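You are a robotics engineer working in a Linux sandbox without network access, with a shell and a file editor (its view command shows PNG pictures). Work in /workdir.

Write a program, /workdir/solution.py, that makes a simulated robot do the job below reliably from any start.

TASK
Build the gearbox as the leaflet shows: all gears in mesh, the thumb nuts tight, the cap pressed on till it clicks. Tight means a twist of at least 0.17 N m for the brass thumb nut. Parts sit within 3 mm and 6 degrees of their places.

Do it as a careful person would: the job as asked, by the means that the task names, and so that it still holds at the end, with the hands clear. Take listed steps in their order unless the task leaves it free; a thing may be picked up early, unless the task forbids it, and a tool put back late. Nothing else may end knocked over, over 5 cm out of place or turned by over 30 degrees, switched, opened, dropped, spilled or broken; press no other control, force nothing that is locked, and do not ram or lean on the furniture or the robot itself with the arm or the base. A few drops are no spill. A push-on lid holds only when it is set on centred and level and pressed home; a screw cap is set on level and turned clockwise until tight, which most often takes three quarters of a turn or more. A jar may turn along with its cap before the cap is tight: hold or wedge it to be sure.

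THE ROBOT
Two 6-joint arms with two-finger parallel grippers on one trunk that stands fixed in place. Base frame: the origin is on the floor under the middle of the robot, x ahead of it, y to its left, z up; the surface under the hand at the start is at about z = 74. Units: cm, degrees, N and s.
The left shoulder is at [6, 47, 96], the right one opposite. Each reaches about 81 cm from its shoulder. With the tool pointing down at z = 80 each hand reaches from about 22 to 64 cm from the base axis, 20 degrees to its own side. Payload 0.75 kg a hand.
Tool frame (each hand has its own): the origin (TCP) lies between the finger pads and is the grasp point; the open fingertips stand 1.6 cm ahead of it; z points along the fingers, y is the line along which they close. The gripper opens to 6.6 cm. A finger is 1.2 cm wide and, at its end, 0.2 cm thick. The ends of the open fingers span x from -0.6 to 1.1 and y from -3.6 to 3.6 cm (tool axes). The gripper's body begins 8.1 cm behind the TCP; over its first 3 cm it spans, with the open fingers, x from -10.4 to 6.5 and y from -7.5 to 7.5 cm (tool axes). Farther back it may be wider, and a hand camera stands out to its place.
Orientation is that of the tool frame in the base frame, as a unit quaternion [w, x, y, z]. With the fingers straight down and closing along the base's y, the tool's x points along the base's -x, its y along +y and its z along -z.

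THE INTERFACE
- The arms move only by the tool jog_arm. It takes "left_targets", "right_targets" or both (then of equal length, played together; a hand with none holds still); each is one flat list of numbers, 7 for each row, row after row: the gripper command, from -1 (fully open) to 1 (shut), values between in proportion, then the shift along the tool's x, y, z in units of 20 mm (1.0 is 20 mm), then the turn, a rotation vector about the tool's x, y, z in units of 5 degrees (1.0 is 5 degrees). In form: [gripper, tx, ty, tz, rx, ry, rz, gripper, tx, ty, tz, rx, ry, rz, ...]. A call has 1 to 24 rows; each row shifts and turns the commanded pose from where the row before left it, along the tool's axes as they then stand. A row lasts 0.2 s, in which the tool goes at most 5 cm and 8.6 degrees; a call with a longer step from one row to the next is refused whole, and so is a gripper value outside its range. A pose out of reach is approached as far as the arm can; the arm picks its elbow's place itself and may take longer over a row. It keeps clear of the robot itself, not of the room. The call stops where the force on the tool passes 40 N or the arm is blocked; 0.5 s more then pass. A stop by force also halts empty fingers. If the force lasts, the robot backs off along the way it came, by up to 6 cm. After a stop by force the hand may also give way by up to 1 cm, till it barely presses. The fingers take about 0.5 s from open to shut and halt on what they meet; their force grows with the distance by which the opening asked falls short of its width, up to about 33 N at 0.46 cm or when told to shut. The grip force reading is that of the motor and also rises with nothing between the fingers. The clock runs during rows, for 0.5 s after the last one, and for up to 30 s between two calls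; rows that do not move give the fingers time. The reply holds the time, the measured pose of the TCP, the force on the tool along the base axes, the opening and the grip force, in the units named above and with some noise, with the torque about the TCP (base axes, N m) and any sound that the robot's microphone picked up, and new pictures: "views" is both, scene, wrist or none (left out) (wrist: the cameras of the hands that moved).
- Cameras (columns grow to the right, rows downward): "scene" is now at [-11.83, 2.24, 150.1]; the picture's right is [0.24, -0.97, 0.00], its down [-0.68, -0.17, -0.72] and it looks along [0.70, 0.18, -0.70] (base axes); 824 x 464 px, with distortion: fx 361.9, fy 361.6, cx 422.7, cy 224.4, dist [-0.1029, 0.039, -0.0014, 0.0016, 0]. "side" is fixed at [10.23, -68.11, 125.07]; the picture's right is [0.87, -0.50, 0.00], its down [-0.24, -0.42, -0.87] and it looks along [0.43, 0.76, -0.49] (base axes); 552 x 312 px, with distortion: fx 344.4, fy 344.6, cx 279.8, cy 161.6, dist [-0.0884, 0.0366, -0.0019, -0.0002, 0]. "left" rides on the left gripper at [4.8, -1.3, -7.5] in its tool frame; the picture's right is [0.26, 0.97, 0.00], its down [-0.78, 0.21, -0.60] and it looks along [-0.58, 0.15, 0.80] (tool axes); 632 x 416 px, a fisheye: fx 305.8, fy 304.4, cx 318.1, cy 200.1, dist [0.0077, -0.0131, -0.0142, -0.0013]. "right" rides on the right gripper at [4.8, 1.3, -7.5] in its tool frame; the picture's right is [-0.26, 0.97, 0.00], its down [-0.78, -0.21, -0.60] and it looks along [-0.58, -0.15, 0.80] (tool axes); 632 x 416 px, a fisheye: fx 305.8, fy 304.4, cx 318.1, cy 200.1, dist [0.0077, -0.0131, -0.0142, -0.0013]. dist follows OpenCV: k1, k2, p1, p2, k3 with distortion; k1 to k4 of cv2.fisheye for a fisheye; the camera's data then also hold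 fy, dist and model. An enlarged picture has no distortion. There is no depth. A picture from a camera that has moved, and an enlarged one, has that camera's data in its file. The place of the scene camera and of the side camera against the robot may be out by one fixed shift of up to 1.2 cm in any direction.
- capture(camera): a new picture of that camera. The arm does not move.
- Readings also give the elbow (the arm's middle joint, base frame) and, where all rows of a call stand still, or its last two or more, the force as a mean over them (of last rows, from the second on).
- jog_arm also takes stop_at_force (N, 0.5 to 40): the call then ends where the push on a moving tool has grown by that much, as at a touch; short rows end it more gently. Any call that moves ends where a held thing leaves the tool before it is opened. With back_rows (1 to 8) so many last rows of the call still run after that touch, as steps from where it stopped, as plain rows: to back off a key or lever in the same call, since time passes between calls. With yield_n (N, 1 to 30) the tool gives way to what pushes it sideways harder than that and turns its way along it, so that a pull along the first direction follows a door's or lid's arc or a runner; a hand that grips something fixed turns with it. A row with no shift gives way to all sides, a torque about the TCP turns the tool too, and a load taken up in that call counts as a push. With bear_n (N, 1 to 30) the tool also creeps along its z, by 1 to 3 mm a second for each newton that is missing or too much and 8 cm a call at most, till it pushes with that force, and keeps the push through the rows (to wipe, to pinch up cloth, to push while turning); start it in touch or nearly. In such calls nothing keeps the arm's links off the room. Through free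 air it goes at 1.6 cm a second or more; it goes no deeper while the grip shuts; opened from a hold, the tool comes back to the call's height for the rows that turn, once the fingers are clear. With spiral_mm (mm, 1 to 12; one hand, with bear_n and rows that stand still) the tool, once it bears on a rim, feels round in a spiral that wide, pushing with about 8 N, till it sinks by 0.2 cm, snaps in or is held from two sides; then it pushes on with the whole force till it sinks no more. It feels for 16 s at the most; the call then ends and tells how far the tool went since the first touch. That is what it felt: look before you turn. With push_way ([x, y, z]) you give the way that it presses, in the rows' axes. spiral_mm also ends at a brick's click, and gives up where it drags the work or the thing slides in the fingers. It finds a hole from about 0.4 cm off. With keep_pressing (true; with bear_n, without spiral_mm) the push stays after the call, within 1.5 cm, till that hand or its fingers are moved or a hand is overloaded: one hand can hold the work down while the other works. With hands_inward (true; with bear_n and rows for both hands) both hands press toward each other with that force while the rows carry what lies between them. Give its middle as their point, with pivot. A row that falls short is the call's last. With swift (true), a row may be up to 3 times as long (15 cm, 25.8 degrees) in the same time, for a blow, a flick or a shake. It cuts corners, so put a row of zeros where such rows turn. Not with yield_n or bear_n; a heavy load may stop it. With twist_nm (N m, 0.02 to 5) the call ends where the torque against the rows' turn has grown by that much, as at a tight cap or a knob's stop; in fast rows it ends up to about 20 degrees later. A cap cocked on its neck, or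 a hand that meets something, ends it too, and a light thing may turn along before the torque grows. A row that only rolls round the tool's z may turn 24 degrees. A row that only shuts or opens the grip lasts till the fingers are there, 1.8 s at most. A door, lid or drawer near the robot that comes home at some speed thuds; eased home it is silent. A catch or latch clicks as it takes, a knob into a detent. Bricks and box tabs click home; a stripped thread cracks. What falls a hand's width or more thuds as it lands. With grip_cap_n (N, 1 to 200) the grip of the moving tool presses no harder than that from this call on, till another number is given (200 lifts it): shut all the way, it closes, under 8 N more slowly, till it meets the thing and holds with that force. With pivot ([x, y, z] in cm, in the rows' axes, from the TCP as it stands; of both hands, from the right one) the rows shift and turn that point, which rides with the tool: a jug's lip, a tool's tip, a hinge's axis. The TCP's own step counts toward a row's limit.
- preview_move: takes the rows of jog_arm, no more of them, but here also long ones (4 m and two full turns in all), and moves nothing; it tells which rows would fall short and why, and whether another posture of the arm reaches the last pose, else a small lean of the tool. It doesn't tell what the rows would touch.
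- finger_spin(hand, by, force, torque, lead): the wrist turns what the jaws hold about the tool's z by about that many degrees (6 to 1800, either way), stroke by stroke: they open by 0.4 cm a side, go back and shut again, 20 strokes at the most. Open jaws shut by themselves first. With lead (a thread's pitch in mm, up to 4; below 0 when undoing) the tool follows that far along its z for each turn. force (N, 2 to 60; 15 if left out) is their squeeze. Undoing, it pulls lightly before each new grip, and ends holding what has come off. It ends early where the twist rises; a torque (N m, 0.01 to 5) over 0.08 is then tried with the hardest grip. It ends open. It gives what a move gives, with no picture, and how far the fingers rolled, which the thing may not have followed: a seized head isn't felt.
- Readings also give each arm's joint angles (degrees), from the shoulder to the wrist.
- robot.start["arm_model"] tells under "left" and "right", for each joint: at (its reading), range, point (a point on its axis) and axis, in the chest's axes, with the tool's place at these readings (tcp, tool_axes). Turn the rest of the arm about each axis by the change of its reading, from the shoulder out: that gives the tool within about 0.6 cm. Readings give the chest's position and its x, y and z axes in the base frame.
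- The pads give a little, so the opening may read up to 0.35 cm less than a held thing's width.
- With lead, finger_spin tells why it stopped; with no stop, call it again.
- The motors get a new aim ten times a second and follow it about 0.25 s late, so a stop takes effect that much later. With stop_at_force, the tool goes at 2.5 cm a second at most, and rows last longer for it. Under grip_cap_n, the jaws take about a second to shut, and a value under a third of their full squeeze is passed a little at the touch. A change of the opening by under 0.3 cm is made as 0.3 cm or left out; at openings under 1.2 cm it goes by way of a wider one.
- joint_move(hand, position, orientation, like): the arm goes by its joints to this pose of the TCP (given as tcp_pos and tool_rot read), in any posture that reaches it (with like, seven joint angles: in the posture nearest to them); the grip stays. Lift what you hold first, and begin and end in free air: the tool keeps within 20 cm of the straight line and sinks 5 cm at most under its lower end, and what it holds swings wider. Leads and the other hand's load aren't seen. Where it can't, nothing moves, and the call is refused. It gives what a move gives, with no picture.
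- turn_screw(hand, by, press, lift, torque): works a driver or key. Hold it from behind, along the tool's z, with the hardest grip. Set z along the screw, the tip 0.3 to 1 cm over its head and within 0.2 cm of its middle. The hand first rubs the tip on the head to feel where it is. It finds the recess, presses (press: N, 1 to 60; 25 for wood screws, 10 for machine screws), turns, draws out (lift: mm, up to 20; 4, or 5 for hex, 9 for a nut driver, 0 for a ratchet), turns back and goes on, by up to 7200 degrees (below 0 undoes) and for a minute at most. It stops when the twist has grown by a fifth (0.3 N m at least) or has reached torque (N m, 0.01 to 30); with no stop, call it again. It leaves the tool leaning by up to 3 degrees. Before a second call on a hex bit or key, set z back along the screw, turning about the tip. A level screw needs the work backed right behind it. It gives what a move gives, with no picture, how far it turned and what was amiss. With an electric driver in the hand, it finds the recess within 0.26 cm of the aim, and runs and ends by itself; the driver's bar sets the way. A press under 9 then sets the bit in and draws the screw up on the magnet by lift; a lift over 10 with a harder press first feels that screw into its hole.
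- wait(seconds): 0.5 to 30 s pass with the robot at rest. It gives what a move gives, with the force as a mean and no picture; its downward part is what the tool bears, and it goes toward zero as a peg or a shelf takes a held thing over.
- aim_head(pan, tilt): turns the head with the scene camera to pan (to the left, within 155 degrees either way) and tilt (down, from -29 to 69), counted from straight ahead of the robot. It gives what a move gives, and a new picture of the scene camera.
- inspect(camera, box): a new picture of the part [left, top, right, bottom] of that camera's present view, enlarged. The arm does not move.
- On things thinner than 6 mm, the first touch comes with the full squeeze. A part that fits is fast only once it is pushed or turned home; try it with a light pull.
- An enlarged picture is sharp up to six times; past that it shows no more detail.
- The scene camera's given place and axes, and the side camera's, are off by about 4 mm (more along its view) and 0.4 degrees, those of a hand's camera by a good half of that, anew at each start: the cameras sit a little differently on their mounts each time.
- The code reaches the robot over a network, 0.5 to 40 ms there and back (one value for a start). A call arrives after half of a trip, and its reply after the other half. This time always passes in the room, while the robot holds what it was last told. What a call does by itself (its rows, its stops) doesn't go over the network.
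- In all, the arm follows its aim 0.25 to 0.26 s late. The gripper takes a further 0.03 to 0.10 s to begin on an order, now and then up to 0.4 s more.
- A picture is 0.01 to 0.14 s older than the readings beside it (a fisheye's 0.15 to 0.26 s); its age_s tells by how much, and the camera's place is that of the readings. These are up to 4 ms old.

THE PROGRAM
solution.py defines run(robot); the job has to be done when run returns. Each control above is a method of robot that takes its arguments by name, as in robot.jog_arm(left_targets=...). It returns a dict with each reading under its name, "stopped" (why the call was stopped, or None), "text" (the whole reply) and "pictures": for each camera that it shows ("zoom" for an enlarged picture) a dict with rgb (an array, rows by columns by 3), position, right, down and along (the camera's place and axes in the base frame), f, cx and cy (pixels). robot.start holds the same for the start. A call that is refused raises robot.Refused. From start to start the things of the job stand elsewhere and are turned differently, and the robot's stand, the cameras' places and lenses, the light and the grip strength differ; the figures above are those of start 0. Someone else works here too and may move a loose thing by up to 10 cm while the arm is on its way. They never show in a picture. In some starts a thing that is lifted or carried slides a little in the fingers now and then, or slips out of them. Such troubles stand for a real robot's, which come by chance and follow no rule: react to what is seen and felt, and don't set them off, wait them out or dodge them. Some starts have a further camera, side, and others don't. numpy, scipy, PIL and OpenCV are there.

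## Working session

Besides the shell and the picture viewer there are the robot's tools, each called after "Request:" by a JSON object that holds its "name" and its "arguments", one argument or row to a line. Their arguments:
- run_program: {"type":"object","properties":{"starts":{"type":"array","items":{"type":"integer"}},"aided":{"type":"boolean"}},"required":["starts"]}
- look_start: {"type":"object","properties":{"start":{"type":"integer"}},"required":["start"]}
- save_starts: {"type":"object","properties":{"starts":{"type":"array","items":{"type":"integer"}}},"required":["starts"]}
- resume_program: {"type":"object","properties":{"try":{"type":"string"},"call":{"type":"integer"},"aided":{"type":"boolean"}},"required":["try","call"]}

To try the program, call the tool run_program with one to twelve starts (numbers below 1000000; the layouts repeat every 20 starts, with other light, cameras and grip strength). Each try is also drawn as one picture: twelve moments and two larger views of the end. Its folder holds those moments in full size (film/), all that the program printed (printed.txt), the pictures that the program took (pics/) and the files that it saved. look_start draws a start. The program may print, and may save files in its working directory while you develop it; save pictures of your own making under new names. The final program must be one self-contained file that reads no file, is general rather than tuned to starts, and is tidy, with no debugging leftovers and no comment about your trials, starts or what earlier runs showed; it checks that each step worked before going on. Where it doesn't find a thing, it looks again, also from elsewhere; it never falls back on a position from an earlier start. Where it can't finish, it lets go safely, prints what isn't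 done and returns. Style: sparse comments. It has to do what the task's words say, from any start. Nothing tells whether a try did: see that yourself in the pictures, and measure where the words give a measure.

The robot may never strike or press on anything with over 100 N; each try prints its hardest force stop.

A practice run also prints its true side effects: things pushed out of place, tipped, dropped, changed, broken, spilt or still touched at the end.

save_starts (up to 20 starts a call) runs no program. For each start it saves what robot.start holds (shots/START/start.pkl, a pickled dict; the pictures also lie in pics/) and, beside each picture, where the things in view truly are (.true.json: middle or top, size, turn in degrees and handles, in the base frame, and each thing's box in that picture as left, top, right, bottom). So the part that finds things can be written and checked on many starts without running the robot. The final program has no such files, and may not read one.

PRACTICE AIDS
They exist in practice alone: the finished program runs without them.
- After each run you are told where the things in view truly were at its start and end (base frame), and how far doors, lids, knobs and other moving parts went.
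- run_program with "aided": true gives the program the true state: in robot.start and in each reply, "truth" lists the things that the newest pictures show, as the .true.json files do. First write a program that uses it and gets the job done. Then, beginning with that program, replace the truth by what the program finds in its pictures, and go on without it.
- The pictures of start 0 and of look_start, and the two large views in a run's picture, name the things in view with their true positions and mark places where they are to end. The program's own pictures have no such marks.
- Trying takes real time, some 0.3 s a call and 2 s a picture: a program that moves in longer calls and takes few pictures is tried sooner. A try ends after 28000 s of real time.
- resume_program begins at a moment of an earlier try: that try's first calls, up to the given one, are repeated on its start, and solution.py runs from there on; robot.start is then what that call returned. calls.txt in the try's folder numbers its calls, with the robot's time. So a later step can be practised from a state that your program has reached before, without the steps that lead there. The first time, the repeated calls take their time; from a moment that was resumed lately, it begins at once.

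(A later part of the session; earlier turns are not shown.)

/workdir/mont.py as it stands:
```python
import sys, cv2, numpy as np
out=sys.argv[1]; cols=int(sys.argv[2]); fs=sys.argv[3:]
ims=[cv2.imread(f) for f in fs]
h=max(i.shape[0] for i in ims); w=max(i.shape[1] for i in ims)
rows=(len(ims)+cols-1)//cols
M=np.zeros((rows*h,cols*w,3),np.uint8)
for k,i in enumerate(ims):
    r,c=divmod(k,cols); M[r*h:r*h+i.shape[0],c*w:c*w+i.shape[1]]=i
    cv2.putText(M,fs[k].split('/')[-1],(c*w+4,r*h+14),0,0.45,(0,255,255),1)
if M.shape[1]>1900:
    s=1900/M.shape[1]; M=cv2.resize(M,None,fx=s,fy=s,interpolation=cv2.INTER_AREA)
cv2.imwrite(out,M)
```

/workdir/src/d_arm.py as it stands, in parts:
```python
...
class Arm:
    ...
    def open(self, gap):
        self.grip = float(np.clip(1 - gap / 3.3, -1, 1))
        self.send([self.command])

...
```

View /workdir/runs/073_start244/film.png

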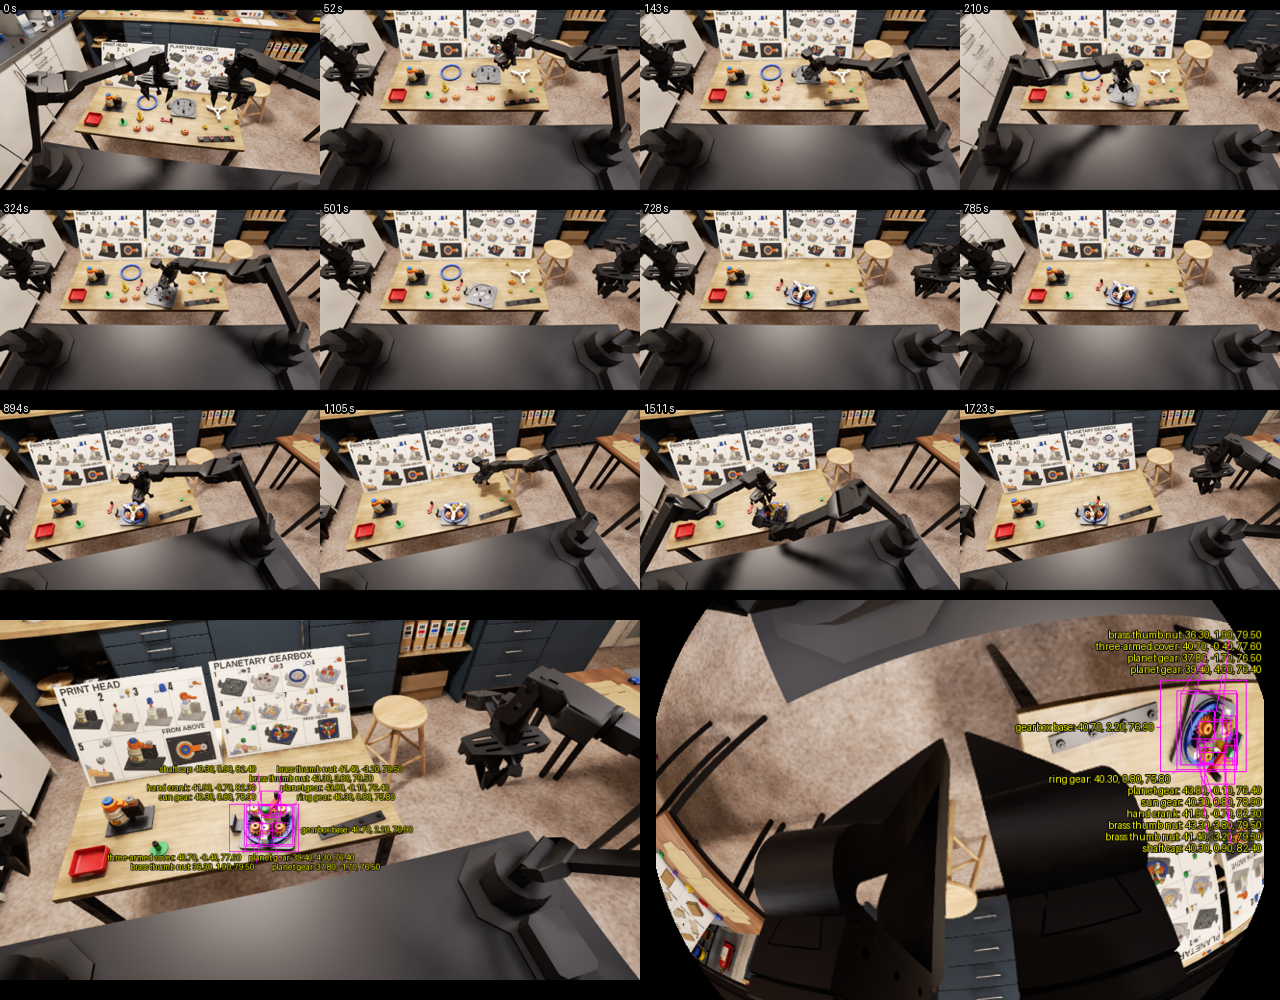

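```bash
cd /workdir; fs=""; for s in $(seq 236 247); do f=$(ls runs/073_start$s/pics/*zoom.png | awk -F/ '{split($NF,a,"_"); print a[1], $0}' | sort -n | tail -1 | cut -d' ' -f2); fs="$fs $f"; done; echo $fs; python mont.py v/end073.png 4 $fs; python -c "
from PIL import Image; print(Image.open('v/end073.png').size)"; for s in 236 245; do cat runs/073_start$s/printed.txt; done
```

```text
runs/073_start236/pics/1219_zoom.png runs/073_start237/pics/1219_zoom.png runs/073_start238/pics/1302_zoom.png runs/073_start239/pics/1527_zoom.png runs/073_start240/pics/1162_zoom.png runs/073_start241/pics/1477_zoom.png runs/073_start242/pics/1218_zoom.png runs/073_start243/pics/1207_zoom.png runs/073_start244/pics/1404_zoom.png runs/073_start245/pics/1460_zoom.png runs/073_start246/pics/1274_zoom.png runs/073_start247/pics/1157_zoom.png
(1900, 1425)
setback: the crank is not where it was
setback: the bearing is not where it was
nut tightened to 0.24 N m
nut tightened to 0.26 N m
nut tightened to 0.21 N m
the gearbox is built
setback: the bearing does not go home
setback: the nut is not where it was
nut tightened to 0.26 N m
nut tightened to 0.28 N m
setback: the arm fell short
nut tightened to 0.25 N m
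setback: the shaft leans
the gearbox is built
```

View /workdir/v/end073.png

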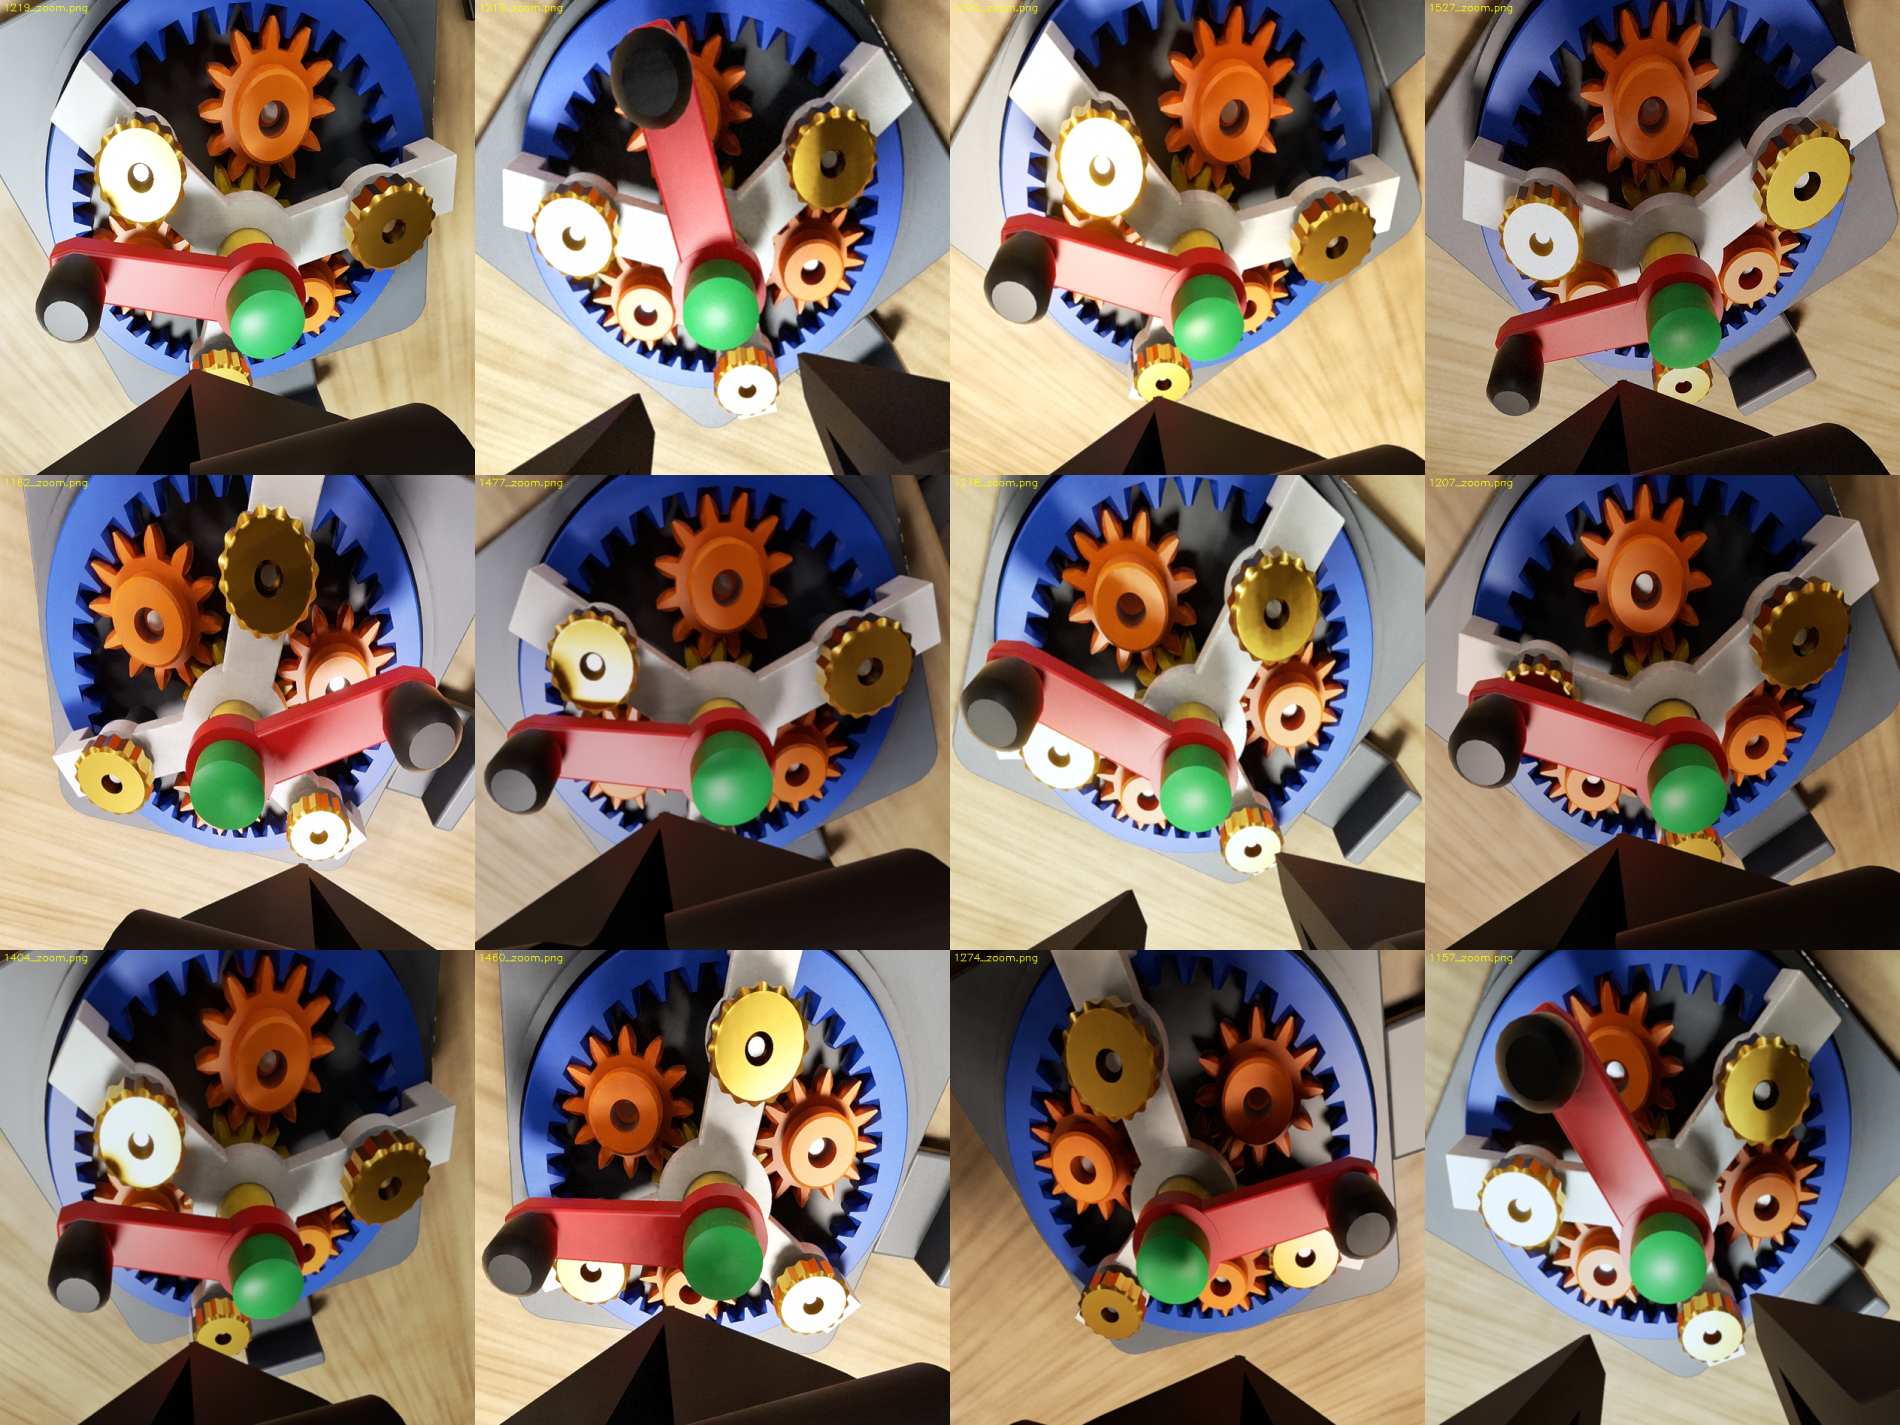

